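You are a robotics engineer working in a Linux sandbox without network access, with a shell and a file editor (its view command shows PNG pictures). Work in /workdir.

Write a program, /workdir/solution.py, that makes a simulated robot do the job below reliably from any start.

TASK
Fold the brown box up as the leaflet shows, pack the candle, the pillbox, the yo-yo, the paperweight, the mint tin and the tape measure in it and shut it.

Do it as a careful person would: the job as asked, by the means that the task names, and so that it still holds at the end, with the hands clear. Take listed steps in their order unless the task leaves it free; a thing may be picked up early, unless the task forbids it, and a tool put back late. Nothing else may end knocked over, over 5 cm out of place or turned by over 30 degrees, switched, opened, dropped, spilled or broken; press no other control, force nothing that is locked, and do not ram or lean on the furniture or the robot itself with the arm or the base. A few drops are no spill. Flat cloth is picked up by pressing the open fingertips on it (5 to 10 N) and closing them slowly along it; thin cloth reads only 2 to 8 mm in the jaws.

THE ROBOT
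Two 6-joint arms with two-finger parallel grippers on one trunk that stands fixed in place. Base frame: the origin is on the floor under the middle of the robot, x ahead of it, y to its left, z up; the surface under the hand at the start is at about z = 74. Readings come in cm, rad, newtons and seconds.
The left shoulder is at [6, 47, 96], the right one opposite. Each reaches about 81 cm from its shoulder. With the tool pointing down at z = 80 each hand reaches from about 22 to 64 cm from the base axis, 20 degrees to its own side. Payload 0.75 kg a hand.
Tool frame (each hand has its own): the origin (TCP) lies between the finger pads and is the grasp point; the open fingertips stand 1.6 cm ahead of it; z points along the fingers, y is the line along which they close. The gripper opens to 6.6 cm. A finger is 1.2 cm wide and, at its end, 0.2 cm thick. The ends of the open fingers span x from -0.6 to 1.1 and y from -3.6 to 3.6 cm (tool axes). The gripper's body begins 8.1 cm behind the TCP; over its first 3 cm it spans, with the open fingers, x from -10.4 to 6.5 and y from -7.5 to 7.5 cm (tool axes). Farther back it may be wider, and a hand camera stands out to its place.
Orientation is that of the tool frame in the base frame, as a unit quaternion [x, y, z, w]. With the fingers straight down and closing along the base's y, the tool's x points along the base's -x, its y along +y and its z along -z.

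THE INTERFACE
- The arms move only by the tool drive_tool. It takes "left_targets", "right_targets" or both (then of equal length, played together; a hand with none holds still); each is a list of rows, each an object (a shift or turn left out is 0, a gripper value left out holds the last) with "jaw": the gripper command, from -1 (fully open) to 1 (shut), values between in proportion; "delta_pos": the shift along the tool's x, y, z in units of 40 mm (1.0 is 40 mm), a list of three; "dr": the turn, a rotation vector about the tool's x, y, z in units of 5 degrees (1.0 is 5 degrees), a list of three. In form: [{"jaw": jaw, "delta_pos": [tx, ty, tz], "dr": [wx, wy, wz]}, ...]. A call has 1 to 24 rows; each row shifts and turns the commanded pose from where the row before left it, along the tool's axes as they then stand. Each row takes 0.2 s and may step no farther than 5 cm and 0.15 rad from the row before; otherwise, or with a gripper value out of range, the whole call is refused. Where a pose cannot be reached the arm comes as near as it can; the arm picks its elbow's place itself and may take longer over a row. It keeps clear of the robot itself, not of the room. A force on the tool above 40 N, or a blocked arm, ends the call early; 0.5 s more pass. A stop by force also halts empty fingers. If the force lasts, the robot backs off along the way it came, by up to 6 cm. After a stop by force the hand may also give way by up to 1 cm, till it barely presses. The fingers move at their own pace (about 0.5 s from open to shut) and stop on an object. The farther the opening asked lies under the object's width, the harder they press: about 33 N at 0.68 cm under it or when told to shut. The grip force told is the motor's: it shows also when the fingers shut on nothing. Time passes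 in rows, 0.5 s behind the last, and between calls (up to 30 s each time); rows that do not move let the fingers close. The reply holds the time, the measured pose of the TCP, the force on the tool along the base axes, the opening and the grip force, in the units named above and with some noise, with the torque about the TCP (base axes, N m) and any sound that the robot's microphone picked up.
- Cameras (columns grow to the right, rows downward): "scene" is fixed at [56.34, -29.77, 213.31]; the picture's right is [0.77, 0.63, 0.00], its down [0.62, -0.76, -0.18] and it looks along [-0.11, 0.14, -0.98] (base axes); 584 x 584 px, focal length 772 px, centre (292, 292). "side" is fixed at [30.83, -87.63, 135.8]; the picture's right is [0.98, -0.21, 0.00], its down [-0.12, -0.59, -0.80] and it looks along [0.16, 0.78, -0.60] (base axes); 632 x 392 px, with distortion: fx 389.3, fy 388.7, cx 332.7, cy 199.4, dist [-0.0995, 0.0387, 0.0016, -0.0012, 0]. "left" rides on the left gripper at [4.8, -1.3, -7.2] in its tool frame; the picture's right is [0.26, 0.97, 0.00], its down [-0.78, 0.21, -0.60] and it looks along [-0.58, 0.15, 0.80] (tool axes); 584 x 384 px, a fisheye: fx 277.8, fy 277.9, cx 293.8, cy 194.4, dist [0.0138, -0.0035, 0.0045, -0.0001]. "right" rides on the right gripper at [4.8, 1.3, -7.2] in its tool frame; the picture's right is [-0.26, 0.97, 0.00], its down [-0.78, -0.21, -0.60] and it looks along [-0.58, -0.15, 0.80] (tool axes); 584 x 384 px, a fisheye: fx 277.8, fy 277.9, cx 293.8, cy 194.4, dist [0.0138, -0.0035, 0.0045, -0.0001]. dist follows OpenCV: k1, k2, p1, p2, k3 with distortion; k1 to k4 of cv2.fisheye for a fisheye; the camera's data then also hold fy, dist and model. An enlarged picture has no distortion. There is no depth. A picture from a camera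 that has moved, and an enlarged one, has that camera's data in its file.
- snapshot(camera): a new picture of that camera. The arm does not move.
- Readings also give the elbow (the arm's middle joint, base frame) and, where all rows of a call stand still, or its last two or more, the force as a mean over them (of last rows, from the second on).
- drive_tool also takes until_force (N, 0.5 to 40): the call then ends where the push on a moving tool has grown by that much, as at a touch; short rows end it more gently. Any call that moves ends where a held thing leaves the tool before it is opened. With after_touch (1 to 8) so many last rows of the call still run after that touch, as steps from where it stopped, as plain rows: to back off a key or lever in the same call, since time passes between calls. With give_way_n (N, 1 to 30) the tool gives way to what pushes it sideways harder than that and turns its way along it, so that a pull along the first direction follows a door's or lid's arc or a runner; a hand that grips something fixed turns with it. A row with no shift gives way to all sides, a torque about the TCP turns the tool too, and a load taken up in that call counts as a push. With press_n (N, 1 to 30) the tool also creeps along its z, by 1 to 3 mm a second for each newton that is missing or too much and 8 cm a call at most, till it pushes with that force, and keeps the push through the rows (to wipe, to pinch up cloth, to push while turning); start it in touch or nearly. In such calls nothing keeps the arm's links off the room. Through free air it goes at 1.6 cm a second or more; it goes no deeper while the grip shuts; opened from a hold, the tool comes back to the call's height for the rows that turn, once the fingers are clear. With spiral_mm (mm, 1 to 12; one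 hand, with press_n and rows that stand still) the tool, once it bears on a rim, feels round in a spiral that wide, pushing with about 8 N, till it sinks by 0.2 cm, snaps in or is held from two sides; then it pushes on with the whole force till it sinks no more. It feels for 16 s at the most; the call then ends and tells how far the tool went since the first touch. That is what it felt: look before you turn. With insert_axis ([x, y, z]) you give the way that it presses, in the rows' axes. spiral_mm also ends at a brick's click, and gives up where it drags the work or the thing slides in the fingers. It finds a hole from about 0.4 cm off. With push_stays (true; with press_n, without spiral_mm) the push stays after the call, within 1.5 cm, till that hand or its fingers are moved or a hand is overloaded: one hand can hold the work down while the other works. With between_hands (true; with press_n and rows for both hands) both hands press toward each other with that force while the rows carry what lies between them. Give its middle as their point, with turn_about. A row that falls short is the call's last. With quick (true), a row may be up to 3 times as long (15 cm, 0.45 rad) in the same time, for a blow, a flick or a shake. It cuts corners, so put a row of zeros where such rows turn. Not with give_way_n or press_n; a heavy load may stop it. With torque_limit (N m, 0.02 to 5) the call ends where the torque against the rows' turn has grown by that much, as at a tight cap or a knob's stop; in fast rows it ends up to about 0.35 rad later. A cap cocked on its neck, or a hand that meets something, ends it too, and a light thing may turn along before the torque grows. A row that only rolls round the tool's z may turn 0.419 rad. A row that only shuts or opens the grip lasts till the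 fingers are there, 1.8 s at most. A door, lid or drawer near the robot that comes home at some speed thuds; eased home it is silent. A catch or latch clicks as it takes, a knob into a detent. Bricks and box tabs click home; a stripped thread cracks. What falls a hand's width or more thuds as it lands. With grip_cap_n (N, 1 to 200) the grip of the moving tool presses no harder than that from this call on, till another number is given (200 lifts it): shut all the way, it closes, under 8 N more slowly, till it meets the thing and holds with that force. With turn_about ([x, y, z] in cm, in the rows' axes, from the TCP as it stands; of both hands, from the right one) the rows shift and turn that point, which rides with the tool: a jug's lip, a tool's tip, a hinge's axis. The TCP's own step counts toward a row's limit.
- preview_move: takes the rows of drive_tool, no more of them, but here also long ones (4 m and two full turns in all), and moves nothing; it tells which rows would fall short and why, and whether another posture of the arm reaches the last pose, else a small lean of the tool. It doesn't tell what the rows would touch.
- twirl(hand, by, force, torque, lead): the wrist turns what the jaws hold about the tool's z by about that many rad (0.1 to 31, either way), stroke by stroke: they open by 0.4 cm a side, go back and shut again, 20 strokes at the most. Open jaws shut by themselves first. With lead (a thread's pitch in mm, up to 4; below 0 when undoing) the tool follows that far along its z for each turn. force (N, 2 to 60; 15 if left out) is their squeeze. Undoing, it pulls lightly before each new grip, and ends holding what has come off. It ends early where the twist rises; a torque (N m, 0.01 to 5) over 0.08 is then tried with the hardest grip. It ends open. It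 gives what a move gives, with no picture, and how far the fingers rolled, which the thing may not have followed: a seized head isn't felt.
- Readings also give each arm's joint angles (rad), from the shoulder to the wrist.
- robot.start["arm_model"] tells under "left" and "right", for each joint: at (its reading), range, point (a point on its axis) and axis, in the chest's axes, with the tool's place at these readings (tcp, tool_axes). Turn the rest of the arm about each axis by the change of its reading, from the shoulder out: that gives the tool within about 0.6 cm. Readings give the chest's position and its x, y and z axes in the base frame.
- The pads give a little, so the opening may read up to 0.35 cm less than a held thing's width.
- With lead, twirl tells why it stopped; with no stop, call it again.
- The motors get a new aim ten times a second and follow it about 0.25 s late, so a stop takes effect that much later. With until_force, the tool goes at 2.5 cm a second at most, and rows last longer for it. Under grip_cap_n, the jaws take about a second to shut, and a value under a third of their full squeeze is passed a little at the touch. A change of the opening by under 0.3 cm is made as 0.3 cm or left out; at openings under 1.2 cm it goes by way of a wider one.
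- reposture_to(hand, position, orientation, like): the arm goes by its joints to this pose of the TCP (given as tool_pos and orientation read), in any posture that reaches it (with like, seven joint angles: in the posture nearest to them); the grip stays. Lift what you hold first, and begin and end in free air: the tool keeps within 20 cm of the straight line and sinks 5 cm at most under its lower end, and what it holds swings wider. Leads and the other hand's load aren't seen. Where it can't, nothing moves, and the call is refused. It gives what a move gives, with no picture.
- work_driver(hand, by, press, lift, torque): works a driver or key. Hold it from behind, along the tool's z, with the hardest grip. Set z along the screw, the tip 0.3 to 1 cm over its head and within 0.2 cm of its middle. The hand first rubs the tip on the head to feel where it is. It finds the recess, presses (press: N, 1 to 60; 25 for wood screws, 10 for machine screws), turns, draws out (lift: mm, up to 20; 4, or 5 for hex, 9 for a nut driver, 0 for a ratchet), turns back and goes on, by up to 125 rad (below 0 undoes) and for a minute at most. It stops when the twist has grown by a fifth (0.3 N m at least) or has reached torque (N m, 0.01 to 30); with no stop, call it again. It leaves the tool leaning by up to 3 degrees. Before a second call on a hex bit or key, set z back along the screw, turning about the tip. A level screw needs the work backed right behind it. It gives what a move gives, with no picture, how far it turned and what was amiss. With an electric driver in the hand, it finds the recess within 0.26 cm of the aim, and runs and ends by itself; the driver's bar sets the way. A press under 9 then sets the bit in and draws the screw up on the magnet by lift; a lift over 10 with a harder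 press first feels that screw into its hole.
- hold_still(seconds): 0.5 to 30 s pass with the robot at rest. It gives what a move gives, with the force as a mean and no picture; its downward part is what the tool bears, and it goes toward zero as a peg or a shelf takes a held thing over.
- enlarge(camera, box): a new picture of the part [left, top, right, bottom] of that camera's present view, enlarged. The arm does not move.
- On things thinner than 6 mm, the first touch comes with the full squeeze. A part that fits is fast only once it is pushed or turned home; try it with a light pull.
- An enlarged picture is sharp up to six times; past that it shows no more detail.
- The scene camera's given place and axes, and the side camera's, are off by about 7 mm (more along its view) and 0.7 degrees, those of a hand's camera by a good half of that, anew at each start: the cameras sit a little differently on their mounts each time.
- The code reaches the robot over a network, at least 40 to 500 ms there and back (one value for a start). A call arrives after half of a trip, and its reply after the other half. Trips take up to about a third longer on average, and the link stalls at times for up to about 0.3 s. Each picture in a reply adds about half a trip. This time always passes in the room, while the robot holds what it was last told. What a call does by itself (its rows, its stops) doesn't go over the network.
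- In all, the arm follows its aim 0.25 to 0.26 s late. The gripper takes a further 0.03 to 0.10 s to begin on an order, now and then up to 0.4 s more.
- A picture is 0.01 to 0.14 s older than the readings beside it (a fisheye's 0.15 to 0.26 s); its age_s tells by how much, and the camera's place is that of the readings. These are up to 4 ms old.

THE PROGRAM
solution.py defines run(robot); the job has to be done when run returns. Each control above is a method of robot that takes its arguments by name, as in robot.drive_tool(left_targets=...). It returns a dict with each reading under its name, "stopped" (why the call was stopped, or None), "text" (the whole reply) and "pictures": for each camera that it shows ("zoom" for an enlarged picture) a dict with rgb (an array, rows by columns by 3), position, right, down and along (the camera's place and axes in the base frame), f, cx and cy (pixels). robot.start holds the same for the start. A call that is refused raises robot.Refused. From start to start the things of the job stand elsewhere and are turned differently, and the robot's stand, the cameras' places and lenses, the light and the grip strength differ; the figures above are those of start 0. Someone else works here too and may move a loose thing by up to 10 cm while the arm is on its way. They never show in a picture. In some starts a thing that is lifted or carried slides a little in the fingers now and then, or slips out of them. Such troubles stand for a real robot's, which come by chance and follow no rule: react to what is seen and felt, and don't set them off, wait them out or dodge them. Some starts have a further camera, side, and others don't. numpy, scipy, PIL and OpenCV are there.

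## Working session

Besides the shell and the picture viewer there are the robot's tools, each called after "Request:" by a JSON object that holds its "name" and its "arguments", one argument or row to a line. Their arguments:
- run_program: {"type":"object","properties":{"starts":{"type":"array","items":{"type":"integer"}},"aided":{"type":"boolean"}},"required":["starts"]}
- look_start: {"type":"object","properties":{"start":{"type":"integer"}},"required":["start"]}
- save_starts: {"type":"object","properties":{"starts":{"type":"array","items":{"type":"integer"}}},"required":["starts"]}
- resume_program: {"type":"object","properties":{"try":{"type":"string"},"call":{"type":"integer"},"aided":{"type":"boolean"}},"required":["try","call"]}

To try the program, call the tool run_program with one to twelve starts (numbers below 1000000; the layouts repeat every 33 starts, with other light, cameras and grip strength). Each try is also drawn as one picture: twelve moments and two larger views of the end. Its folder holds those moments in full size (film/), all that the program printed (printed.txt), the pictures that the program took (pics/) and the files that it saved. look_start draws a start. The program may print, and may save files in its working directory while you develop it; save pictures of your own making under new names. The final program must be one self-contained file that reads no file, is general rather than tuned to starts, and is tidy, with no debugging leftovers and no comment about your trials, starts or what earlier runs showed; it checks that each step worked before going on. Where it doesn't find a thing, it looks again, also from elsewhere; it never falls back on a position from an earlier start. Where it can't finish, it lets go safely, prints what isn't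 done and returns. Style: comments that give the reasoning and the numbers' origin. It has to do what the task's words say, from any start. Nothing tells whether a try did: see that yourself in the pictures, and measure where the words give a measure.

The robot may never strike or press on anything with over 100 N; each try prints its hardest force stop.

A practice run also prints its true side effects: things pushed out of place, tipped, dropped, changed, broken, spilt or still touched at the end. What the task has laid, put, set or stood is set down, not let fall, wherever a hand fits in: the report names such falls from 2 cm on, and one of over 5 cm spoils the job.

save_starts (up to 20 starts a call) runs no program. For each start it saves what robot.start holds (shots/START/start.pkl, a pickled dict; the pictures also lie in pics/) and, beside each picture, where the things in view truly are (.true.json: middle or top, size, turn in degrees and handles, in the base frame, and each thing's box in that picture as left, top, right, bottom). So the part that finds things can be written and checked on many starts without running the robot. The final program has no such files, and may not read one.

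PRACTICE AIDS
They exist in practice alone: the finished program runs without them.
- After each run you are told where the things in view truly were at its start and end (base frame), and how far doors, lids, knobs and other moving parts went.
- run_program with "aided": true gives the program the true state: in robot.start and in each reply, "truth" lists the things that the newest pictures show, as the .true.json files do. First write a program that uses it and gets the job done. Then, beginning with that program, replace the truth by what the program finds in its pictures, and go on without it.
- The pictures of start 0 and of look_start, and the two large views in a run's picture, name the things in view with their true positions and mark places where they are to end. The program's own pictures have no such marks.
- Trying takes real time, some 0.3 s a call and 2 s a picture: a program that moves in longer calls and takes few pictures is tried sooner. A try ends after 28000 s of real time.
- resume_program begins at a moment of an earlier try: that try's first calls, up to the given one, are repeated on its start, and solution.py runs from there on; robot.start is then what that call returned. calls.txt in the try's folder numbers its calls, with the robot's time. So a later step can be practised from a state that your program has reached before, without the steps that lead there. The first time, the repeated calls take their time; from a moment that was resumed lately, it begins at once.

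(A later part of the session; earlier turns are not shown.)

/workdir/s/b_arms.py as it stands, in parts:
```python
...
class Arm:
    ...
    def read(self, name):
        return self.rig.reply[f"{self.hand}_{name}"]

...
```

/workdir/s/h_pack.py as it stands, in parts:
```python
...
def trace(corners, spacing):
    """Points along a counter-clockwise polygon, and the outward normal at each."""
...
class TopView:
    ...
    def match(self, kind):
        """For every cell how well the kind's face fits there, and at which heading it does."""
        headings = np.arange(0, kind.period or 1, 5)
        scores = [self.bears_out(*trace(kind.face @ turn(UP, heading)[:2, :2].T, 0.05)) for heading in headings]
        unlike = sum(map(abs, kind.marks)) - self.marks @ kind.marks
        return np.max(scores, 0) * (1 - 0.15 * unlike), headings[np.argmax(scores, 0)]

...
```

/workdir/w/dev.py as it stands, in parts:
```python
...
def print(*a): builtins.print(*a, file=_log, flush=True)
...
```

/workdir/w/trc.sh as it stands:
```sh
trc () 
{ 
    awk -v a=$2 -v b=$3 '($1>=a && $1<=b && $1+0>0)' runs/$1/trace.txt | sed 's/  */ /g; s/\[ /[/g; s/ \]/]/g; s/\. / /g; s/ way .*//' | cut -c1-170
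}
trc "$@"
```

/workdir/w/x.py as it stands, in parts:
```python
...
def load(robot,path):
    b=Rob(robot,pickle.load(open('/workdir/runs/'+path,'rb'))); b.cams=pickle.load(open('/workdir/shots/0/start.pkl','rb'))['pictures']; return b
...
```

```bash
cd /workdir; grep "STEP" runs/083_start51/out.txt | tr '\n' ' ' | cut -c1-600; w/trc.sh 083_start51 687 707
```

```text
STEP 92 folding the near side STEP 181 folding the far side STEP 303 turning the near front ear in STEP 334 turning the near back ear in STEP 354 turning the far back ear in STEP 375 turning the far front ear in STEP 410 folding the wall top STEP 436 raising the front wall STEP 479 rolling the inner wall into its slots STEP 529 folding the far wing STEP 576 folding the near wing STEP 707 folding the tuck STEP 751 squaring the back ears STEP 846 raising the back wall STEP 868 packing the candle, the pillbox, the yo-yo, the paperweight, the mint tin, the tape measure STEP 1146 shutting the lid 
688 1120 r 11 Q [-9.8 -22.5 7.33] e [-0.22 -0.05 0.02] F [0 0 5.] p0 w6.6/6.61 f0.0 r [-0.1 0.4 0.1] box [0.2 -0.2] 0 31.8
690 1122 r 3 [-9.8 -22.5 0.83] e [-0.13 -0.12 0.09] F [1 0 5.] p0 w6.6/6.61 f0.1 r [-0.2 0.1 0.2] box [0.2 -0.2] 0 31.8
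691 1122 r 1 [-9.8 -22.5 0.83] e [0.01 0.08 -0.01] F [-7 -3 4.] p0 w6.6/6.61 f0.1 r [0.1 0.3 0.1] box [0.2 -0.2] 0 31.8
692 1123 r 1 [-9.8 -22.5 0.33] e [-0.07 0.04 -0.08] F [-6 -2 6.] p5 w6.6/6.57 f0.1 r [-0 0.6 0.1] box [0.2 -0.2] 0 31.8
693 1124 r 2 [-9.8 -22.5 0.33] e [0.01 0.09 -0.08] F [-4 -2 12.] p8 w6.6/6.54 f0.1 r [0.1 0.3 0.1] box [0.2 -0.1] 0 31.8
694 1125 r 2 [-9.8 -22.5 0.33] e [0.03 0.09 -0.1] F [-2 -2 19.] p17 w6.6/6.5 f0.1 r [0.1 0.2 -0.] box [0.2 -0.1] 0 31.8
695 1126 r 2 [-9.8 -22.5 0.33] e [0.04 0.09 -0.11] F [-7 -4 22.] p20 w6.6/6.54 f0.0 r [-0.1 0.2 -0.2] box [0.2 -0.1] 0 31.8
696 1128 r 3 [-9.44 -22.5 0.32] e [-0.07 0.1 -0.1] F [-7 -3 22.] p20 w5.1/5.97 f9.2 r [-0.3 0.6 -0.] box [0.2 -0.1] 0 39.2
697 1129 r 5 [-9.04 -22.5 0.85] e [0.15 0.16 -0.17] F [-7 -3 17.] p20 w4.4/4.79 f4.3 r [0.1 0.2 -0.2] box [0.2 -0.1] 0 72.7
698 1131 r 5 [-8.27 -22.5 1.04] e [-0.02 0.17 -0.23] F [-8 -1 16.] p20 w3.4/3.34 f0.1 r [-0.1 -0.1 -0.1] box [0.2 -0.1] 0 100.7
699 1133 r 5 [-7.69 -22.5 0.98] e [-0.24 0.19 -0.18] F [-12 -4 23.] p20 w2.7/2.58 f0.4 r [-0.4 0.2 -0.] box [0.2 -0.1] 0 120.4
700 1134 r 5 [-7.38 -22.5 0.83] e [-0.31 0.19 -0.16] F [-13 -4 24.] p20 w2.0/2.01 f0.3 r [-0.2 1 -0.1] box [0.2 -0.1] 0 139.2
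701 1136 r 5 [-6.98 -22.5 0.62] e [-0.4 0.18 -0.15] F [-14 -4 24.] p20 w1.1/1.18 f7.4 r [-0.2 0.7 0.] box [0.2 -0.1] 0 160.3
702 1137 r 2 [-6.75 -22.5 0.5] e [-0.61 0.18 -0.04] F [-14 -3 27.] p20 w0.5/1.14 f18.4 r [-0.3 1.3 0.1] box [0.2 -0.1] 0 160.4
703 1138 r 2 [-6.75 -22.5 0.9] e [-0.2 0.3 0.4] F [-2 -0 4.] p0 w0.5/0.68 f16.0 r [0 0.3 0.1] box [0.8 0.] 0 141.4
704 1141 r 8 [-9.69 -22.5 1.59] e [-0.03 0.06 -0.13] F [8 3 -7.] p0 w6.6/6.57 f0.1 r [-0.3 0.6 0.1] box [1 -0.] 0 87.4
705 1144 r 15 Q [-4.48 -28.62 18.] e [-0.09 -0.01 -0.21] F [11 -1 -1.] p0 w6.6/6.57 f0.1 r [-0.1 0.3 -0.1] box [1 -0.] 0 87.4
```

```bash
cd /workdir && python3 - <<'E'
import pickle,glob
for r in sorted(glob.glob('runs/083_start*')):
    out=[]
    for f in sorted(glob.glob(r+'/d*.pkl')):
        d=pickle.load(open(f,'rb')); T=d['truth']
        k='brown box right side'
        if d['newest'] and k in d['newest'] and T.get('brown box inner wall',{}).get('now',0)>80: out.append((d['n'],T[k]['now']))
    o=[x for i,x in enumerate(out) if i==0 or abs(x[1]-out[i-1][1])>.3]
    print(r[-7:],o)
E
sed -n '/^class RaiseFront/,/def squeeze/p' s/g_steps.py | sed -n '12,112p'
```

```text
start33 [(634, 91.6)]
start34 [(670, 89.7)]
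start37 [(631, 88.8), (1154, 89.4)]
start40 [(682, 91.6)]
start42 [(644, 88.8), (702, 89.3), (869, 90.2)]
start43 [(816, 90.7)]
start45 [(501, 89.0), (728, 90.9)]
start46 [(804, 90.9)]
start49 [(713, 90.6)]
start50 [(829, 89.5)]
start51 [(629, 88.7), (879, 91.2)]
start52 [(913, 91.5), (1229, 90.7)]

    @staticmethod
    def stroke(roll):
        """Fingertip from the hinge (y, z) and the hand's roll, which ends as given."""
        return [(8.2, 0.5, -40), (7.9, 1.6, -40)] + [(7.8 * cos(k), 7.8 * sin(k), end) for k, end
                                                     in np.linspace((22, -40), (106, roll), 7)]

    @staticmethod
    def retreat(roll):
        return [(3, 7.8, min(roll, -25)), (6, 7.5, min(roll, -25)), (8, 12, -20)]

    @staticmethod
    def pose(y, z, roll, pitch):
        tip = FRONT_HINGE + vec(0, y, z)
        return straddle_outer(tip, Y, roll, 5.5, 1, 5.5).pitched(pitch, tip)

    def done(self, job):
        return job.box.angles["front wall"] >= 32

    def needs(self, box):
        return [self.pin.need, self.need]

    def run(self, job):
        arm, (roll, pitch) = job.left, job.way(self.need)
        end = max(job.box.front_profile()[0][2, 0], 7.5) + 0.7

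        def through(*rows, step):
            arm.line(*(job.world(self.pose(*row, pitch)) for row in rows), step=step)

        self.pin.press(job, glance=True)
        job.hover(arm, self.pose(end + 1.5, 2.5, -40, pitch), glance=False)
        through((end + 1.5, 2.5, -40), (end, 0.5, -40), step=2.5)
        arm.settle()
        through(*self.stroke(roll), step=0.7)
        through(*self.retreat(roll), step=2.5)


class RollFront(Step):
    """The left hand tips the inner wall over and squeezes the roll shut, then presses its tabs into the slots.

    The right holds a side wall upright: its ear then stops the front wall at 90 degrees, as the roll needs."""
    name, hinges = "rolling the inner wall into its slots", ("front wall",)
    # Inner fingertip from the hinge (y, z) and opening.
    OVER = [(3.5, 6.7, 4), (1.5, 7.3, 4), (-0.5, 7.4, 4)]
    DOWN = [(-2, 7.1, 4.3), (-3.1, 6.1, 4.8), (-3.5, 4.8, 5.2)]
    IN = [(-3.5, 3.4, 5.2), (-3.1, 2.4, 4.4), (-2.9, 2.2, 3.4)]
    # The tabs scrape over the floor, so the squeeze has to act low, yet with the fingertips off the floor.
    LOW = [(-2.5, 1.8, 2.8), (-2.4, 1.1, 2.8), (-2.4, 0.6, 2.8)]
    SQUEEZE = [(-2.4 + 0.2 * k, 0.6, 2.7 - 0.3 * k) for k in range(1, 9)]
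    THICK = ROLL_TOP + CARD

    def __init__(self):
        self.holding = Need("right", {0: [self.hold(90), self.hold(90).shifted(5 * UP)]})
        keys = [(7, 6.3, 4), self.OVER[-1], self.IN[0], self.LOW[-1], self.SQUEEZE[-1]]
        self.need = Need("left", {pitch: [self.pose(*k, pitch) for k in keys] for pitch in (0, -6, 6, -12, 12)})
        self.pressing = Need("left", {(k, sign): [hand_at(vec(0, HALF_DEPTH - 0.5, RIM), tipped(-k), sign * X, 5)]
                                      for k in (0, 10) for sign in (-1, 1)})
        self.presses = 0

    @staticmethod
    def hold(angle):
        return hand_at(PANELS["near side"].hinge - 4 * Y + 1.8 * vec(-cos(angle), 0, sin(angle)), -UP, X)

    def pose(self, y, z, opening, pitch, x=-2.0):
        tip = FRONT_HINGE + vec(x, y, z + 0.5 * abs(sin(pitch)))
        return straddle(tip, Y, 0, max(opening, self.THICK), 1, opening).pitched(pitch, tip)

    def done(self, job):
        return job.box.has(ROLLED) and job.rig.clicks >= 2

    def will_do(self, job):
        return job.box.has(ROLLED)

    def needs(self, box):
        return [self.need] if box.has(ROLLED) else [self.holding, self.need]

    def run(self, job):
        arm, pitch, x = job.left, job.way(self.need), -2.0
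        if job.box.has(ROLLED):
            # A tab that stayed out is worked on from right above it.
            self.presses += 1
            x = 4.0 * (-1) ** self.presses
            job.hover(arm, self.pose(*self.LOW[0], pitch, x))
            arm.line(job.world(self.pose(*self.LOW[0], pitch, x)))
        else:
            job.rig.clicks = 0
            self.roll(job, pitch)
        if self.squeeze(job, pitch, x) and job.rig.clicks < 2:
            self.seat(job, x * (self.presses > 0))

    def through(self, job, rows, pitch, push, x=-2.0):
        job.left.push = job.box.R @ vec(*push)
        job.left.line(*(job.world(self.pose(*row, pitch, x)) for row in rows), step=0.6)

    def roll(self, job, pitch):
        holder, arm = job.right, job.left
        side = self.hold(job.box.angles["near side"]).opened(3.5)
        job.hover(holder, side)
        holder.line(job.world(side))
        holder.settle(0.15, 2)
        holder.grip(0)
```

```bash
cd /workdir && sed -n 1,30p w/t22.py; w/trc.sh 083_start46 697 709; sed -n '/^def ease(/,/^def body_of/p' s/a_geo.py; sed -n '/^def wrist_ease/,/^$/p' s/a_geo.py
```

```text
exec(open('/workdir/w/load.py').read())
def job_of(run,state):
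    s=pickle.load(open(f'/workdir/runs/{run}/{state}','rb')); cam=lambda d:Camera(d['raw'],d['bodies']).placed(d['p'],d['R'])
    j=Job.__new__(Job); j.whole=cam(s['whole']); j.box,j.blank=Box(*s['box']),Box(*s['blank']); j.overviews=[cam(d) for d in s['overviews']]; j.map_room(); return j
def at(run,n,kind='look'):
    for f in sorted(glob.glob(f'/workdir/runs/{run}/d*_{kind}.pkl')):
        if pickle.load(open(f,'rb'))['n']>=n: return rec(f)
if __name__=='__main__':
    j=job_of('080_start12','state_931.pkl'); d=at('080_start12',931,'things'); c=d['c']; c.room=j.room
    floor = j.box.point(np.array([(x, y, 0) for x in (-10, 10) for y in (-9, 9)]))
    places = np.r_[floor[:, :2], j.room.grid.xy[j.room.off_board < 0]]
    v=TopView(c,places.min(0)-16,places.max(0)+16,TABLE+2.6); F=v.find(KINDS,j.open_to_search(v,{}),j.support); print(v.scores)
    t0=time.time(); t,s=v.find_fallen(KINDS[3],j.open_to_search(v,F),j.support); print(t[1:],t.kind.width,s,time.time()-t0)
    c=at('080_start12',931)['c']; c.room=j.room
    v2=TopView(c,t.foot[:2]-7,t.foot[:2]+7,TABLE+2.6); t,s=v2.find_fallen(KINDS[3],j.open_to_search(v2,F),j.support); print(t[1:],t.kind.width,s,d['truth']['paperweight'])
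    F['p']=t
    for k in KINDS:
        t,s=v.find_fallen(k,j.open_to_search(v,F),j.support); print('false',k.name,t[1:],s)
698 1400 r 20 Q [9.03 -20.84 20.] e [-0.2 0.2 -0.33] F [-15 -5 -3.] p0 w3.0/3.01 f0.1 r [0.1 0.6 0.5] box [-0.4 0.2] 0 -0.4
699 1405 r 20 Q [10.15 0 15.42] e [-0.3 0.1 -0.57] F [-16 -16 -3.] p0 w3.0/3.01 f0.0 r [-0.4 0.5 0.3] box [-0.4 0.2] 0 -0.4
700 1406 r 3 Q [10.15 0 9.65] e [-0.23 0.21 -0.26] F [-16 -17 -0.] p0 w3.0/3.01 f0.0 r [-0.1 0.2 0.3] box [-0.4 0.2] 0 -0.4
702 1408 r 2 [9.92 0.21 9.77] e [-0.24 0.13 -0.51] F [1 1 1.] p0 w3.0/3.01 f0.1 r [-0.1 0.1 0.2] box [-0.4 0.2] 0 -0.4
703 1410 r 2 [9.92 0.21 9.77] e [-0.33 0.05 -0.37] F [-16 -17 -1.] p0 w4.5/4.5 f0.0 r [-0.3 0.3 0.2] box [-0.4 0.2] 0 -0.4
704 1411 r 1 [9.69 0.01 12.75] e [-0.26 0.18 -0.1] F [20 21 1.] p0 w4.5/4.5 f0.1 r [0.1 0.1 0.2] box [-0.4 0.2] 0 -0.4
705 1413 r 3 [9.69 0.01 19.75] e [-0.24 0.16 -0.01] F [22 22 3.] p0 w4.5/4.5 f0.1 r [-0.1 0.1 0.2] box [-0.4 0.2] 0 -0.4
706 1418 r 20 Q [6.4 -24.11 20.14] e [0.01 0.09 -0.14] F [15 4 1.] p0 w6.6/6.6 f0.1 r [-0.2 0.3 0.5] box [-0.4 0.2] 0 -0.4
707 1422 r 17 Q [-5.18 -33.95 18.] e [0.11 0.12 -0.2] F [1 -1 6.] p0 w6.6/6.6 f0.0 r [0.1 0.2 0.4] box [-0.4 0.2] 0 -0.4
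def ease(hand, p, R):
    """How much room, roughly in cm, the arm has to spare at these poses; below 0 it cannot work there.

    It keeps off the stretched elbow, the straight wrist, the joints' ends (the shoulder needs some travel
    left to press with) and the robot's own platform, which the robot refuses to come nearer than x = 18."""
    q = inverse(hand, p, R)
    stretch = 60.0 - np.linalg.norm(p - R[..., 2] * HAND - shoulder(hand), axis=-1)
    body = outline_of(p, R)
    platform = (body[..., 0] - np.where(body[..., 2] < 86, 19.3, 16)).min(-1)
    joints = np.minimum.reduce([(1.15 - q[..., 1]) * 25, (q[..., 4] - 0.27) * 12, (2.1 - q[..., 4]) * 12,
                                (2.9 - abs(q[..., 3])) * 12, (2.95 - abs(q[..., 5])) * 12])
    return np.fmin(np.minimum(stretch, platform), joints)


def wrist_ease(q):
    """As `ease`, for how near the wrist comes to straight between poses; it would have to spin round there."""
    bend = q[..., 4] * np.exp(1j * q[..., 3])
    way = np.roll(bend, -1, -1) - bend
    way[..., -1] = 0
    share = np.clip(-(bend * way.conj()).real / (abs(way) ** 2 + 1e-9), 0, 1)
    return (abs(bend + share * way).min(-1) - 0.27) * 12


def reaches(hand, poses, spare=0.0):
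    return ease(hand, np.array([k.p for k in poses]), np.array([k.R for k in poses])).min() >= spare


def eased(hand, pose, about=None, spare=0.0):
    """The pose leant toward the shoulder, about the fingertips, just as far as it takes to reach it."""
    axis = unit(np.cross(pose.p - shoulder(hand), UP))
    leant = [pose.turned(turn(axis, k), pose.tips if about is None else about) for k in range(45)]
    room = ease(hand, np.array([k.p for k in leant]), np.array([k.R for k in leant]))
    return leant[np.argmax(np.minimum(room, spare))]


def sag_of(hand, q):
    """How far the arm's own weight turns each joint from its aim."""
    _, R, points, axes = linkage(hand, q)
    return np.cross(axes, DROOP @ unit(np.array([points[2] - points[1], points[4] - points[2], R[:, 2]]))) @ -UP
def wrist_ease(q):
    """As `ease`, for how near the wrist comes to straight between poses; it would have to spin round there."""
    bend = q[..., 4] * np.exp(1j * q[..., 3])
    way = np.roll(bend, -1, -1) - bend
    way[..., -1] = 0
    share = np.clip(-(bend * way.conj()).real / (abs(way) ** 2 + 1e-9), 0, 1)
    return (abs(bend + share * way).min(-1) - 0.27) * 12
```

```bash
cd /workdir && w/trc.sh 083_start37 906 921; echo; w/trc.sh 083_start37 1010 1025; echo; w/trc.sh 083_start37 1072 1092; grep -n "way" runs/083_start37/out.txt | tail -12 | tr '\n' ' '
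```

```text
907 1541 r 3 [0 -30.77 0.75] e [-0.19 -0.13 -0.06] F [3 -0 4.] p0 w5.8/5.78 f0.1 r [-0.1 0.4 -0.3] box [-0.3 -0.7] 0 0.3
908 1542 r 1 [0 -30.77 0.75] e [-0.04 0.03 -0.08] F [-8 -2 3.] p0 w5.8/5.78 f0.1 r [-0.1 0.7 -0.3] box [-0.3 -0.7] 0 0.3
909 1543 r 2 [0 -30.77 0.15] e [-0.09 0.06 -0.11] F [-6 -2 10.] p5 w5.8/5.81 f0.5 r [-0 0.9 -0.] box [-0.3 -0.7] 0 0.3
910 1544 r 2 [0 -30.77 0.15] e [-0.07 0.05 -0.13] F [-6 -0 17.] p13 w5.8/5.81 f0.6 r [-0 0.7 -0.3] box [-0.3 -0.7] 0 0.3
911 1545 r 2 [0 -30.77 0.15] e [-0.07 0.05 -0.12] F [-5 -1 23.] p22 w5.8/5.81 f0.0 r [0.1 0.7 -0.3] box [-0.3 -0.7] 0 0.3
912 1546 r 2 [0 -30.77 0.15] e [-0.07 0.05 -0.12] F [-6 -1 23.] p26 w5.8/5.81 f0.0 r [-0 0.7 -0.3] box [-0.3 -0.7] 0 0.3
913 1547 r 2 [0 -30.77 0.15] e [-0.07 0.05 -0.12] F [-9 -1 27.] p29 w5.8/5.81 f0.6 r [-0 0.7 -0.3] box [-0.3 -0.7] 0 0.3
914 1548 r 2 [-0 -30.77 0.15] e [-0.06 0.05 -0.13] F [-8 -1 27.] p29 w5.8/5.81 f0.3 r [-0 0.7 -0.3] box [-0.3 -0.7] 0 0.3
915 1549 r 2 [-0 -30.77 0.15] e [-0.06 0.05 -0.13] F [-9 0 28.] p29 w5.8/5.81 f0.6 r [-0 0.7 -0.3] box [-0.3 -0.7] 0 0.3
916 1555 r 2 [-0 -30.77 0.15] e [-0.03 -0.1 -0.13] F [-8 -2 27.] p29 w0.0/5.41 f9.3 r [0.1 0.7 -0.4] box [-0.2 -1.] 0 0.2
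917 1556 r 3 [-0 -30.76 0.5] e [-0.03 -0.09 -0.14] F [-6 -1 23.] p29 w0.0/5.37 f9.2 r [0.4 0.6 -0.6] box [-0.2 -1.] 0 10.1
918 1558 r 4 [-0 -30.69 0.99] e [-0.01 0.49 -0.31] F [-4 0 20.] p29 w0.0/3.94 f0.0 r [0.5 0.4 -0.1] box [-0.2 -1.1] 0 0.2
919 1559 r 2 [-0 -30.57 1.37] e [-0.15 0.8 -0.81] F [-3 0 9.] p29 w0.0/1.73 f0.0 r [0.8 0.7 0.4] box [-0.3 -1.7] 0 0.2
920 1560 r 2 [-0 -30.57 1.87] e [0.04 0.23 -0.08] F [2 1 -9.] p0 w0.0/0.0 f1.0 r [0.1 0.5 0.1] box [-0.3 -1.9] 0 0.2
921 1562 r 4 [-0 -32.75 1.5] e [0.06 0.08 -0.1] F [9 2 -7.] p0 w6.6/6.56 f0.1 r [-0.1 0.2 -0.2] box [-0.3 -1.9] 0 0.2

1011 1723 r 20 Q [0 -30.77 7.16] e [-0.14 0.08 -0.2] F [-2 1 3.] p0 w5.8/5.88 f0.0 r [0.3 0.3 -0.] box [-0.3 -0.7] 0 0.3
1012 1724 r 1 Q [0 -30.77 7.16] e [-0.2 0.08 -0.25] F [-4 0 2.] p0 w5.8/5.88 f0.0 r [0.3 0.6 -0.] box [-0.3 -0.7] 0 0.3
1014 1726 r 3 [0 -30.77 0.76] e [0.01 -0.04 -0.02] F [2 0 5.] p0 w5.8/5.88 f0.0 r [-0 0.7 -0.1] box [-0.3 -0.7] 0 0.3
1015 1727 r 2 [0 -30.77 0.16] e [-0.21 -0.03 -0.09] F [2 -2 8.] p5 w5.8/5.88 f0.1 r [-0.1 0.5 -0.] box [-0.3 -0.7] 0 0.3
1016 1728 r 2 [0 -30.77 0.16] e [-0.21 -0.04 -0.1] F [2 -0 14.] p13 w5.8/5.88 f0.1 r [0 0.5 0.1] box [-0.3 -0.7] 0 0.3
1017 1729 r 2 [0 -30.77 0.16] e [-0.21 -0.05 -0.11] F [-2 -0 20.] p24 w5.8/5.85 f0.0 r [-0.1 0.5 0.1] box [-0.3 -0.7] 0 0.3
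1018 1730 r 2 [0 -30.77 0.16] e [-0.19 -0.07 -0.12] F [2 0 31.] p31 w5.8/5.85 f0.0 r [-0 0.3 0.] box [-0.3 -0.7] 0 0.3
1019 1731 r 2 [-0 -30.77 0.16] e [-0.19 -0.07 -0.12] F [2 0 30.] p31 w5.8/5.85 f0.1 r [-0 0.3 0.] box [-0.3 -0.7] 0 0.3
1020 1732 r 2 [0 -30.77 0.16] e [-0.2 -0.07 -0.11] F [-3 -1 27.] p31 w5.8/5.85 f0.0 r [0.1 0.3 0.1] box [-0.3 -0.7] 0 0.3
1021 1738 r 2 [0 -30.77 0.16] e [-0.23 -0.55 -0.12] F [-2 -4 26.] p31 w0.0/4.76 f8.6 r [0.1 0.5 0.] box [-0.4 -1.1] 0 0.1
1022 1740 r 3 [-0 -30.76 0.48] e [-0.17 -0.55 -0.12] F [-1 -4 26.] p31 w0.0/4.73 f9.3 r [-0.1 0.7 -0.1] box [-0.4 -1.1] 0 10.0
1023 1741 r 4 [0 -30.7 0.91] e [-0.15 -0.01 -0.27] F [-8 -2 23.] p31 w0.0/3.5 f0.1 r [0.4 0.7 -0.4] box [-0.3 -1.1] 0 0.3
1024 1742 r 2 [0 -30.7 1.41] e [0.02 0.16 0.06] F [-2 -2 -6.] p0 w0.0/1.26 f0.1 r [0.1 0.4 0.5] box [-0.4 -1.3] 0 0.3
1025 1744 r 4 [-0 -32.75 1.5] e [-0.07 0.04 -0.07] F [10 1 -7.] p0 w6.6/6.56 f0.0 r [-0.2 0.4 0.2] box [-0.4 -1.3] 0 0.3

1072 1830 r 1 Q [0 -30.77 7.16] e [-0.08 0.12 -0.1] F [2 1 4.] p0 w5.8/5.81 f0.0 r [0.1 0.4 -0.] box [-0.4 -0.7] 0 0.5
1074 1832 r 3 [0 -30.77 0.76] e [-0.12 0.04 -0.08] F [2 -0 4.] p0 w5.8/5.81 f0.0 r [-0.1 0.5 -0.2] box [-0.4 -0.7] 0 0.5
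1075 1833 r 1 [0 -30.77 0.76] e [-0.04 0.06 -0.09] F [-9 1 3.] p0 w5.8/5.81 f0.1 r [0.1 0.5 0.] box [-0.4 -0.7] 0 0.5
1076 1834 r 1 [0 -30.77 0.76] e [0.01 0.04 -0.08] F [-2 0 -4.] p0 w5.8/5.81 f0.1 r [0.1 0.7 0.2] box [-0.4 -0.7] 0 0.5
1077 1835 r 2 [0 -30.77 0.16] e [-0.04 0.09 -0.08] F [-6 0 7.] p5 w5.8/5.81 f0.1 r [0.3 0.8 0.4] box [-0.4 -0.7] 0 0.5
1078 1836 r 2 [0 -30.77 0.16] e [0.03 0.06 -0.07] F [-1 -0 12.] p13 w5.8/5.78 f0.1 r [0.3 0.7 -0.5] box [-0.4 -0.7] 0 0.5
1079 1837 r 2 [0 -30.77 0.16] e [0.02 0.05 -0.08] F [-2 1 17.] p25 w5.8/5.78 f0.0 r [0.3 0.8 -0.2] box [-0.4 -0.7] 0 0.5
1080 1838 r 2 [0 -30.77 0.16] e [0.02 0.04 -0.09] F [-2 1 26.] p33 w5.8/5.75 f0.1 r [0.3 0.8 -0.2] box [-0.4 -0.7] 0 0.5
1081 1839 r 2 [0 -30.77 0.14] e [0.01 0.04 -0.1] F [-2 0 25.] p33 w5.8/5.75 f0.0 r [-0 0.7 -0.] box [-0.4 -0.7] 0 0.5
1082 1840 r 2 [0 -30.77 0.16] e [0.01 0.03 -0.1] F [-4 2 24.] p33 w5.8/5.78 f0.1 r [-0 0.8 0.] box [-0.4 -0.7] 0 0.5
1083 1846 r 2 [0 -30.77 0.16] e [-0.03 -0.39 -0.13] F [-4 -2 22.] p33 w0.0/4.79 f9.0 r [0 0.7 -0.2] box [-0.4 -1.] 0 0.6
1084 1848 r 3 [0 -30.76 0.48] e [-0.01 -0.4 -0.13] F [3 -3 24.] p33 w0.0/4.76 f9.6 r [0 0.7 -0.2] box [-0.4 -1.] 0 10.3
1085 1849 r 4 [-0 -30.7 0.92] e [0.01 -0.35 -0.15] F [-7 -3 22.] p33 w0.0/4.69 f9.3 r [0.5 0.5 -0.3] box [-0.4 -1.] 0 23.0
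1086 1851 r 2 [-0 -30.6 1.25] e [0.03 -0.34 -0.18] F [-8 -5 27.] p33 w0.0/4.56 f9.1 r [0.3 0.5 -0.4] box [-0.4 -1.] 0 33.4
1087 1853 r 2 [-0 -30.45 1.57] e [0.02 -0.42 -0.26] F [-7 -5 24.] p33 w0.0/4.28 f6.0 r [0.5 0.5 -0.6] box [-0.4 -1.] 0 41.9
1088 1854 r 3 [-0 -30.07 2.1] e [0.01 -0.95 -0.53] F [-8 -10 26.] p33 w0.0/3.57 f7.2 r [1 0.6 -1.] box [-0.4 -1.] 0 51.8
1089 1856 r 2 [-0 -30.07 2.6] e [-0.04 -0.01 0.07] F [-4 -1 0.] p0 w0.0/1.33 f0.1 r [-0.1 0.8 0.] box [-0.2 -0.2] 0 23.2
1090 1857 r 1 [-0 -30.07 2.6] e [-0.02 -0.03 -0.04] F [10 5 -8.] p0 w0.0/0.0 f15.5 r [0.1 -0 -0.1] box [-0.2 -0.2] 0 23.2
1091 1859 r 8 [0 -32.75 1.5] e [0.05 -0.12 -0.04] F [10 1 -7.] p0 w6.6/6.6 f0.0 r [-0 -0.2 0.1] box [-0.2 -0.2] 0 23.2
1092 1864 r 20 Q [-9.14 -6.94 17.47] e [-0.05 -0.24 -0.12] F [5 8 -1.] p0 w6.6/6.6 f0.0 r [0 -0.2 -0.] box [-0.2 -0.2] 0 23.2
111:   way r (-1, -10, 45) 1.5 118:   way r (-1, -10) 1.4 121:   way r (-1, -10) 2.0 124:   way r (-1, -10) 2.4 129:   way r (1, 10, 45) 1.5 134:   way r (1, 10, 45) 0.3 142:   way r (1, 10, 45) 1.4 147:   way r (1, 10, 45) 0.5 154:   way r (1, 10, 45) 1.5 160:   way r (1, 10, 45) 0.6 216:   way l -22 1.6 219:   way l -22 1.6 
```

```bash
cd /workdir && cat > w/t25.py <<'E'
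import re,glob,sys
import numpy as np
rows=[]
for r in sorted(sum([glob.glob('runs/'+p) for p in sys.argv[1:]],[])):
    L=open(r+'/out.txt').read().split('\n'); T=[l for l in open(r+'/trace.txt') if l[0].isdigit()]
    step=None;way='';n=0;i=0;k=0
    while i<len(L):
        l=L[i]
        if l.startswith('STEP'): step=l.split('the ')[-1]; n=int(l.split()[1]); k=0; way=''
        m=re.match(r'  look (\d+)',l)
        if m: n=int(m[1]); way=''
        if l.startswith('   way r'): way=l[9:]
        m=re.match(r' H([\d.]+)',l)
        if m:
            seq=[];j=i+1
            while re.match(r'\d\.\d/',L[j]): seq.append(L[j]); j+=1
            g=[t for t in T if int(t.split()[0])>n and 'w0.0/' in t][:6]
            f=[float(re.search(r' f([\d.]+)',t)[1]) for t in g]; p=re.search(r'p(\d+) w',g[0])[1]; Fz=re.search(r'F \[.* ([-\d.]+)\]',g[0])[1]
            ang=[re.search(r'\] \S+ (\S+) way',t) for t in g]; ang=[a[1] if a else '?' for a in ang]
            rr=re.search(r' r \[(.*?)\]',g[0])[1].split()
            ok=len(seq)>=4
            rows.append((r[5:],step,k,way,m[1],p,Fz,f[0],f[1],rr,ang[1:len(seq)+1],ok)); k+=1
        i+=1
import collections
for st in sorted({x[1] for x in rows}):
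    R=[x for x in rows if x[1]==st]; print(st,sum(x[-1] for x in R),'/',len(R),'first',sum(x[-1] for x in R if x[2]==0),'/',sum(x[2]==0 for x in R))
bad={(x[0],x[1]) for x in rows if not x[-1]}
for x in rows:
    if (x[0],x[1]) in bad and x[0][:3]>='083': print(x[0][-2:],x[1][:6],x[2],x[3][:13],'H'+x[4],'p'+x[5],x[6],'f',x[7],x[8],' '.join(x[9]),'|',' '.join(x[10]),'OK'*x[-1])
E
python3 w/t25.py '079*' '080*' '083*'
```

```text
Traceback (most recent call last):
  File "/workdir/w/t25.py", line 20, in <module>
    rr=re.search(r' r \[(.*?)\]',g[0])[1].split()
       ~~~~~~~~~~~~~~~~~~~~~~~~~~~~~~~^^^
TypeError: 'NoneType' object is not subscriptable
```

```bash
cd /workdir && sed -i "s/rr=re.search(r' r \\\\\[(.\*?)\\\\\]',g\[0\])\[1\].split()/rr=(re.search(r' r \\\\[(.*?)\\\\]',g[0]) or [0,''])[1].split()/" w/t25.py && python3 w/t25.py '079*' '080*' '083*'
```

```text
far side 25 / 33 first 21 / 24
far wing 25 / 31 first 19 / 23
near side 24 / 41 first 15 / 24
near wing 23 / 46 first 13 / 23
tuck 23 / 40 first 19 / 23
wall top 23 / 23 first 23 / 23
37 far si 0 (-1, -10, 45) H5.98 p29 0.3 f 9.1 9.5 -0.2 0.2 -0. | 7.8 21.2 31.6 39.3 15.2 OK
37 far si 1 (-1, -10, 45) H5.07 p30 0.2 f 8.5 7.5 0. 0.3 -0. | 45.4 65.4 
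37 far si 2 (-1, -10, 45) H4.42 p32 0.3 f 8.1 6.9 -0.1 0.8 0.5 | 55.3 74.2 
37 near s 0  H6.15 p30 -0.1 f 9.0 8.8 -0.3 -0. -0.6 | 9.8 0.0 0.0 
37 near s 1 (1, 10, 45) 0 H5.92 p30 -0. f 9.0 9.0 -0.5 0.4 0.5 | 8.8 0.2 
37 near s 2  H6.02 p31 -0.1 f 9.4 9.2 -0.1 0.1 -0.1 | 9.3 0.3 
37 near s 3 (1, 10, 45) 0 H5.2 p28 1 f 8.9 9.8 -0.4 0.6 1.1 | 8.7 2.4 
37 near s 4  H5.3 p29 -0. f 9.1 9.3 -0.8 0.5 0.9 | 11.5 23.4 32.7 40.2 49.9 OK
37 near w 0 (1, 10, 45) 1 H5.13 p34 0.1 f 8.6 9.1 -0.2 0.5 0.2 | 10.1 0.1 
37 near w 1 (1, 10, 45) 0 H5.17 p31 1 f 9.5 9.0 -0.3 0.6 0.7 | 10.2 0.1 0.1 
37 near w 2 (1, 10, 45) 1 H5.03 p40 0.2 f 9.2 9.2 -0.5 1. 0.6 | 9.6 0.2 
37 near w 3 (1, 10, 45) 0 H4.79 p37 0.1 f 8.8 8.8 -0.5 1. 0.4 | 9.4 0.1 
37 near w 4 (1, 10, 45) 1 H5.2 p34 0.1 f 9.1 9.5 -0.2 0.7 0.5 | 10.6 23.2 5.4 
37 near w 5 (1, 10, 45) 0 H5.27 p36 0.1 f 9.0 8.6 -0.4 0.9 0.4 | 15.3 29.5 41.3 52.2 70.4 OK
37 tuck 0  H5.41 p29 0.1 f 9.3 9.2 0.1 0.7 -0.4 | 10.1 0.2 0.2 
37 tuck 1  H5.47 p36 0.1 f 9.2 9.4 -0. 0.5 0. | 10.4 0.2 
37 tuck 2  H5.34 p35 0.1 f 8.6 9.2 0. 0.7 -0.4 | 10.4 0.3 
37 tuck 3  H4.96 p28 -1 f 8.8 8.7 0. 0.6 -0.2 | 10.0 0.1 
37 tuck 4  H4.62 p38 0.2 f 8.8 9.4 0.1 0.4 0. | 9.8 0.3 
37 tuck 5  H4.76 p31 -1 f 8.6 9.3 0.1 0.5 0. | 10.0 0.3 
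37 tuck 6  H4.79 p38 0.1 f 8.5 9.1 0. 0.6 -0.4 | 9.6 0.3 
37 tuck 7  H5.3 p28 0. f 9.0 9.1 -0. 0.6 -0.3 | 10.2 0.5 
37 tuck 8  H4.79 p33 0.1 f 9.0 9.6 0. 0.7 -0.2 | 10.3 23.0 33.4 41.9 51.8 OK
42 near s 0  H6.0 p32 -0.1 f 9.3 8.6 0.1 -0.1 0. | 8.9 0.0 
42 near s 1  H6.02 p33 1 f 9.3 9.2 -0.1 0. 0.5 | 9.1 0.0 
42 near s 2 (1, 10, 45) 0 H5.37 p28 -0.1 f 8.9 8.8 -0.2 0.6 0.8 | 8.8 20.1 3.9 
42 near s 3  H5.98 p34 1 f 8.5 9.6 -0.2 0.1 -0. | 13.4 26.9 37.4 46.1 59.8 OK
42 near w 0  H5.59 p42 0.1 f 9.2 8.9 -0.1 -0.2 0. | 9.8 0.4 0.4 
42 near w 1  H5.36 p33 0.2 f 9.3 8.9 -0.1 -0.2 0.1 | 10.8 0.1 0.1 
42 near w 2 (1, 10, 45) 0 H5.3 p35 0.2 f 9.2 9.1 -0.4 0.6 0.3 | 10.8 24.4 36.2 47.8 65.9 OK
43 far si 0  H5.92 p31 0.1 f 8.8 8.8 -0.2 -0.1 0.5 | 8.2 0.0 
43 far si 1  H5.46 p31 0.3 f 8.8 9.2 -0.1 -0.1 0.1 | 8.0 20.3 30.3 37.1 46.8 OK
43 far si 2  H2.17 p32 0.5 f 7.5 5.8 -0.8 1.2 0.6 | 78.0 
43 far wi 0 (-1, -10, 45) H5.25 p29 -0.3 f 9.6 8.6 -0. -0.3 0.1 | 10.0 0.2 
43 far wi 1 (-1, -10, 45) H5.08 p33 1 f 9.5 9.4 0.1 -0.1 -0.1 | 8.7 22.0 33.6 42.7 19.6 OK
43 near w 0 (1, 10, 45) 1 H5.39 p36 0.3 f 9.1 9.7 -0.4 0.9 0. | 11.2 0.1 
43 near w 1 (1, 10, 45) 0 H4.97 p32 0.1 f 9.3 9.4 -0.1 0.5 0.4 | 10.0 23.0 33.9 44.8 59.9 OK
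49 near s 0  H5.9 p29 0.1 f 9.7 9.2 -0.4 0. 0.1 | 8.5 0.0 
49 near s 1  H5.88 p32 0.1 f 9.0 9.3 -0.4 -0.3 0.3 | 9.2 22.2 31.9 41.8 55.9 OK
50 near s 0  H6.0 p33 0.3 f 9.7 8.9 -0.2 0.3 -0.1 | 8.9 0.6 
50 near s 1  H4.98 p23 0.1 f 9.8 9.2 -0.6 0.3 1.1 | 8.6 20.0 28.7 34.9 47.3 OK
50 near w 0 (1, 10, 45) 1 H5.32 p36 0.1 f 10.2 9.0 0.2 0.3 -0.1 | 10.0 0.1 
50 near w 1 (1, 10, 45) 0 H4.94 p41 0.1 f 8.9 9.8 -0.4 1.1 0.4 | 9.1 0.4 
50 near w 2 (1, 10, 45) 1 H4.98 p48 0.2 f 9.6 9.9 -0.2 1. 0.4 | 9.6 4.3 
50 near w 3 (1, 10, 45) 0 H4.98 p36 0.1 f 9.5 9.8 -0.3 0.7 0.5 | 14.5 27.5 39.0 49.5 68.6 OK
51 near s 0  H6.16 p36 0.3 f 8.3 8.9 -0.3 0.5 0.4 | 9.7 0.0 0.0 
51 near s 1  H6.12 p41 0.2 f 8.5 9.2 -0.4 -0. 0.2 | 9.5 2.5 2.5 
51 near s 2  H6.16 p45 0.3 f 8.7 8.8 -0.2 0.1 0.3 | 12.2 25.7 36.2 46.9 66.0 OK
51 far si 0  H5.81 p29 0.3 f 8.7 8.6 -0.3 0.8 -0.2 | 7.1 0.0 0.0 
51 far si 1 (-1, 10, 45)  H5.62 p31 0.2 f 9.4 8.8 -0. 0. 0.2 | 8.0 20.0 29.3 11.3 OK
51 near w 0  H5.13 p34 0.1 f 8.9 9.8 0.1 -0.2 -0. | 10.2 0.1 
51 near w 1  H5.17 p43 0.2 f 8.6 9.0 0.3 -0.2 0. | 10.6 0.2 
51 near w 2 (1, 10, 45) 0 H5.28 p41 0.1 f 9.0 9.3 0.2 -0.1 -0.4 | 10.9 0.1 
51 near w 3  H5.43 p43 0.1 f 8.8 9.1 -0.1 -0.2 0.5 | 11.3 25.2 36.2 47.6 67.4 OK
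52 near s 0  H6.16 p39 0.4 f 9.5 10.0 -0.1 0.1 0. | 9.3 0.0 
52 near s 1  H6.03 p43 0.4 f 8.7 8.9 -0.5 -0. 0.4 | 9.0 22.1 32.7 43.3 61.3 OK
52 far wi 0 (-1, -10, 45) H5.34 p23 -0. f 9.3 8.8 -0.4 0. 0.1 | 9.0 0.2 0.2 
52 far wi 1 (-1, -10, 45) H5.31 p28 -0. f 9.4 8.5 -0.4 -0. -0. | 9.1 0.1 0.1 
52 far wi 2 (-1, -10, 45) H5.15 p27 -0.1 f 8.7 9.8 -0.1 -0.4 0.4 | 9.7 22.5 5.6 
52 far wi 3 (-1, -10, 45) H5.08 p31 0.4 f 9.8 9.1 -0.2 -0.1 0.1 | 14.9 28.5 38.4 46.5 52.8 OK
52 near w 0  H5.45 p36 0.5 f 8.6 9.7 -0.1 0.3 -0.2 | 10.1 0.2 0.2 
52 near w 1 (1, 10, 45) 2 H5.29 p42 0.4 f 9.4 9.0 0.3 0.1 -0.8 | 9.4 0.1 0.1 
52 near w 2 (1, 10, 45) 1 H5.36 p43 0.2 f 9.6 8.9 0.3 -0.3 -0.4 | 9.3 0.2 0.2 
52 near w 3 (1, 10, 45) 0 H5.34 p47 0.3 f 9.3 8.3 0.3 0. -1.1 | 10.5 -0.2 
52 near w 4  H5.52 p44 0.2 f 9.0 10.0 0.1 -0.1 0. | 10.9 25.2 36.4 48.4 68.3 OK
52 tuck 0  H5.17 p39 0.4 f 9.5 9.2 0.1 0.5 0. | 9.6 0.2 
52 tuck 1  H4.95 p24 0.1 f 9.4 9.8 0.2 0.3 -0.2 | 9.2 0.1 
52 tuck 2  H4.9 p28 0.2 f 9.0 8.5 0. 0.3 -0.6 | 9.4 0.3 0.3 
52 tuck 3  H4.74 p35 0.4 f 8.7 9.2 -0.1 0.3 -0. | 9.6 22.2 5.8 
52 tuck 4  H4.09 p36 0.2 f 9.4 9.6 0. -0.2 -0.2 | 14.5 25.8 34.5 43.6 55.6 OK
```

```bash
cd /workdir && for r in runs/083_start* runs/080_start1[14] runs/079_start[2568]; do echo ${r: -7} $(grep " r .*-6.59 *5.12" $r/trace.txt | sed 's/.* e \[\([^]]*\)\] F \[\([^]]*\)\].*/[\1]/' | tr -s ' ' | tr '\n' ' ') '|' $(grep " l .* 8\.[0-9]* *4\.[0-9]*\] e" $r/trace.txt | tail -1| sed 's/.* e \[\([^]]*\)\] F \[\([^]]*\)\].*/[\1] \2/' | tr -s ' ' | tr '\n' ' '); done; w/trc.sh 083_start37 1480 1512 | cut -c1-120
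```

```text
start33 [0.22 0.05 0.28] [ 0.13 0.04 -0.05] [ 0.03 -0.05 -0.06] | [ 0.2 0.02 -0. ] 8. -13. 8.
start34 [ 0.09 -0.25 0.15] [ 0.12 -0.2 0.01] [ 0.12 -0.1 -0.05] | [-0.18 -0.13 0.19] -5. 6. 5.
start37 [ 0.32 0.01 -0.02] [ 0.15 -0.09 0.01] [ 0.1 -0.11 0.01] | [-0.08 0.06 -0.01] -11. 16. 4.
start40 [0.29 0.01 0.3 ] [ 0.17 -0. 0.13] [-0.06 -0.05 0.01] | [-0.09 -0.16 0.09] -1. 1. 6.
start42 [ 0.32 -0.16 0.2 ] [ 0.19 -0.18 -0.07] [ 0.01 -0.15 -0.1 ] | [ 0.11 -0.04 0.24] -8. 11. 5.
start43 [-0.04 0.07 -0.03] | [-0.1 0.05 -0.03] 3. -3. 6.
start45 [-0.05 0.07 0.15] [-0.04 0.04 0.04] | [ 0.15 -0.06 0.04] 8. -12. 7.
start46 [ 0.04 -0.08 -0.81] [-0.02 -0.11 -0.52] [-0.01 -0.12 -0.49] | [-0.11 -0.1 0.14] 4. -6. 7.
start49 [0.17 0.06 0.47] [ 0.04 -0.04 0.08] | [ 0.02 -0.11 0.08] 4. -8. 6.
start50 [ 0.24 -0.19 -0.01] [ 0.22 -0.16 -0.05] [ 0.15 -0.2 0.03] | [-0.02 0. 0.04] -3. 3. 6.
start51 [ 0.95 -0.56 1.46] [ 1.18 -0.39 1.41] [ 1.22 -0.34 1.53] [ 0.4 -0.39 0.99] [ 0.62 -0.25 0.94] [ 0.57 -0.26 0.97] | [-0.03 -0.25 0.11] -14. 18. 4.
start52 [ 0.07 -0.05 0.26] [0.09 0.06 0.06] [0.09 0.09 0.02] | [-0.17 0.12 0.01] 7. -9. 6.
start11 [ 0.29 -0.14 0.36] [ 0.25 -0.03 0.16] [ 0.11 -0.07 0.05] | [-0.14 0.25 -0.35] -7. 14. 1.
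start14 [0.09 0.09 0.22] [-0.12 -0.05 0.03] [-0.13 -0.04 -0.11] | [-0.2 0.05 0.04] -9. 15. 2.
_start2 [ 0.18 -0.13 0.19] [ 0.17 -0.07 0.04] [ 0.11 -0.06 0.01] | [0.02 0. 0.11] 0. 1. 6.
_start5 [ 0.08 -0.16 0.04] [ 0.08 -0.13 0.02] [ 0.06 -0.12 0.01] | [-0.14 -0.05 -0.09] -8. 12. 2.
_start6 [ 0.27 -0.1 0.09] [ 0.24 -0.1 0.06] [ 0.07 -0.19 0.05] | [-0.09 -0.03 -0.02] -6. 10. 4.
_start8 [ 0.3 -0.04 -0.09] [ 0.25 -0.13 0.02] [ 0.16 -0.16 0.02] | [0.02 0.01 0.08] -8. 10. 5.
1480 2582 l 6 [-0 7.71 9.25] e [-0.06 -0.14 0.09] F [14 -23 -3.] p0 w6.0/6.02 f0.4 r [-0.2 0.1 -0.2] box [-0.3 -0.8] 0 9
1482 2584 l 5 [-0 6.62 9.08] e [0.03 -0.02 -0.01] F [13 -19 -2.] p0 w3.9/3.91 f0.2 r [0 -0 -0.] box [-0.4 -0.7] 0 90.7
1483 2587 l 12 [-0 5.75 8.61] e [0.29 0.14 -0.07] F [9 -10 1.] p0 w2.7/2.79 f0.8 r [0.2 0.2 0.1] box [-0.4 -0.7] 0 89.1
1484 2588 l 1 [-0 5.75 8.61] e [0.28 0.11 -0.01] F [9 -7 1.] p0 w2.7/2.75 f1.0 r [0.2 -0.1 0.8] box [-0.4 -0.7] 0 89.0
1485 2589 l 1 [-0 5.75 8.61] e [0.27 0.07 0.] F [9 -7 0.] p0 w2.7/2.75 f1.1 r [0.2 -0.1 1.1] box [-0.4 -0.7] 0 88.8
1487 2592 l 12 [-0 6.23 5.78] e [-0.01 -0.03 0.08] F [1 -1 5.] p0 w2.7/2.72 f1.0 r [0.4 0.1 0.5] box [-0.4 -0.7] 0 88.3
1489 2597 l 20 [-0 6.8 5.75] e [-0.31 -0.18 0.17] F [-10 13 3.] p0 w3.0/3.03 f0.0 r [0.2 0.1 0.5] box [-0.4 -0.7] 0 88.1
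1490 2599 l 7 [0 8.17 5.54] e [-0.54 -0.43 0.21] F [10 -19 -4.] p0 w5.5/5.54 f0.0 r [0 0.1 -0.2] box [-0.4 -0.7] 0 88.3
1491 2601 l 4 [-0 8.24 4.3] e [-0.62 -0.15 0.01] F [-5 9 4.] p0 w5.5/5.54 f0.2 r [0.3 0.5 0.1] box [-0.4 -0.7] 0 89.5
1494 2614 l 6 [-0 8.24 7.3] e [-0.54 -0.08 -0.18] F [0 0 -8.] p0 w5.5/5.54 f0.0 r [0.4 0.5 0.1] box [-0.4 -0.6] 0 89.3
1496 2615 r 2 [0 -9.08 8.25] e [-0.3 0.18 -0.32] F [9 6 -8.] p0 w6.0/6.02 f0.1 r [-0.1 -0.3 0.] box [-0.4 -0.6] 0 86.0
1498 2640 l 20 Q [-0.05 25.13 17.89] e [-0.12 -0.21 -0.05] F [10 -8 -1.] p0 w6.6/6.6 f0.0 r [0.2 -0.2 0.] box [-0.4 -0.6
1499 2643 l 10 Q [-3.25 34.04 18.] e [-0.19 -0.17 -0.08] F [10 -5 -1.] p0 w6.6/6.6 f0.1 r [0.3 0.2 0.1] box [-0.4 -0.6] 
1500 2647 r 18 Q [-7.02 -20.25 18.] e [-0.08 0.16 -0.17] F [9 3 -2.] p0 w6.6/6.6 f0.0 r [-0.1 -0.4 0.] box [-0.4 -0.6] 0
1503 2662 l 20 Q [0.97 14.03 15.68] e [-0.06 0 -0.17] F [-9 11 -1.] p0 w5.5/5.51 f0.1 r [0.3 0 0.1] box [-0.3 -0.6] 0 86
1504 2665 l 10 Q [-0 8 9.77] e [-0.09 -0.19 -0.15] F [2 -3 5.] p0 w5.5/5.51 f0.0 r [0.3 0.1 -0.3] box [-0.3 -0.6] 0 86.0
1506 2669 l 14 [-0 8.24 4.3] e [-0.08 -0.05 -0.04] F [1 -3 5.] p0 w5.5/5.51 f0.1 r [0 0.2 0.] box [-0.3 -0.6] 0 86.0
1509 2682 l 6 [-0 8.24 7.3] e [-0.15 0.15 -0.42] F [0 -1 -8.] p0 w5.5/5.51 f0.2 r [0.5 0.5 0.1] box [-0.3 -0.6] 0 86.0
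1512 2708 l 20 Q [-0.16 25.11 17.89] e [0.08 -0.01 -0.24] F [10 -9 -1.] p0 w6.6/6.6 f0.1 r [0.4 0.2 0.3] box [-0.3 -0.6]
```

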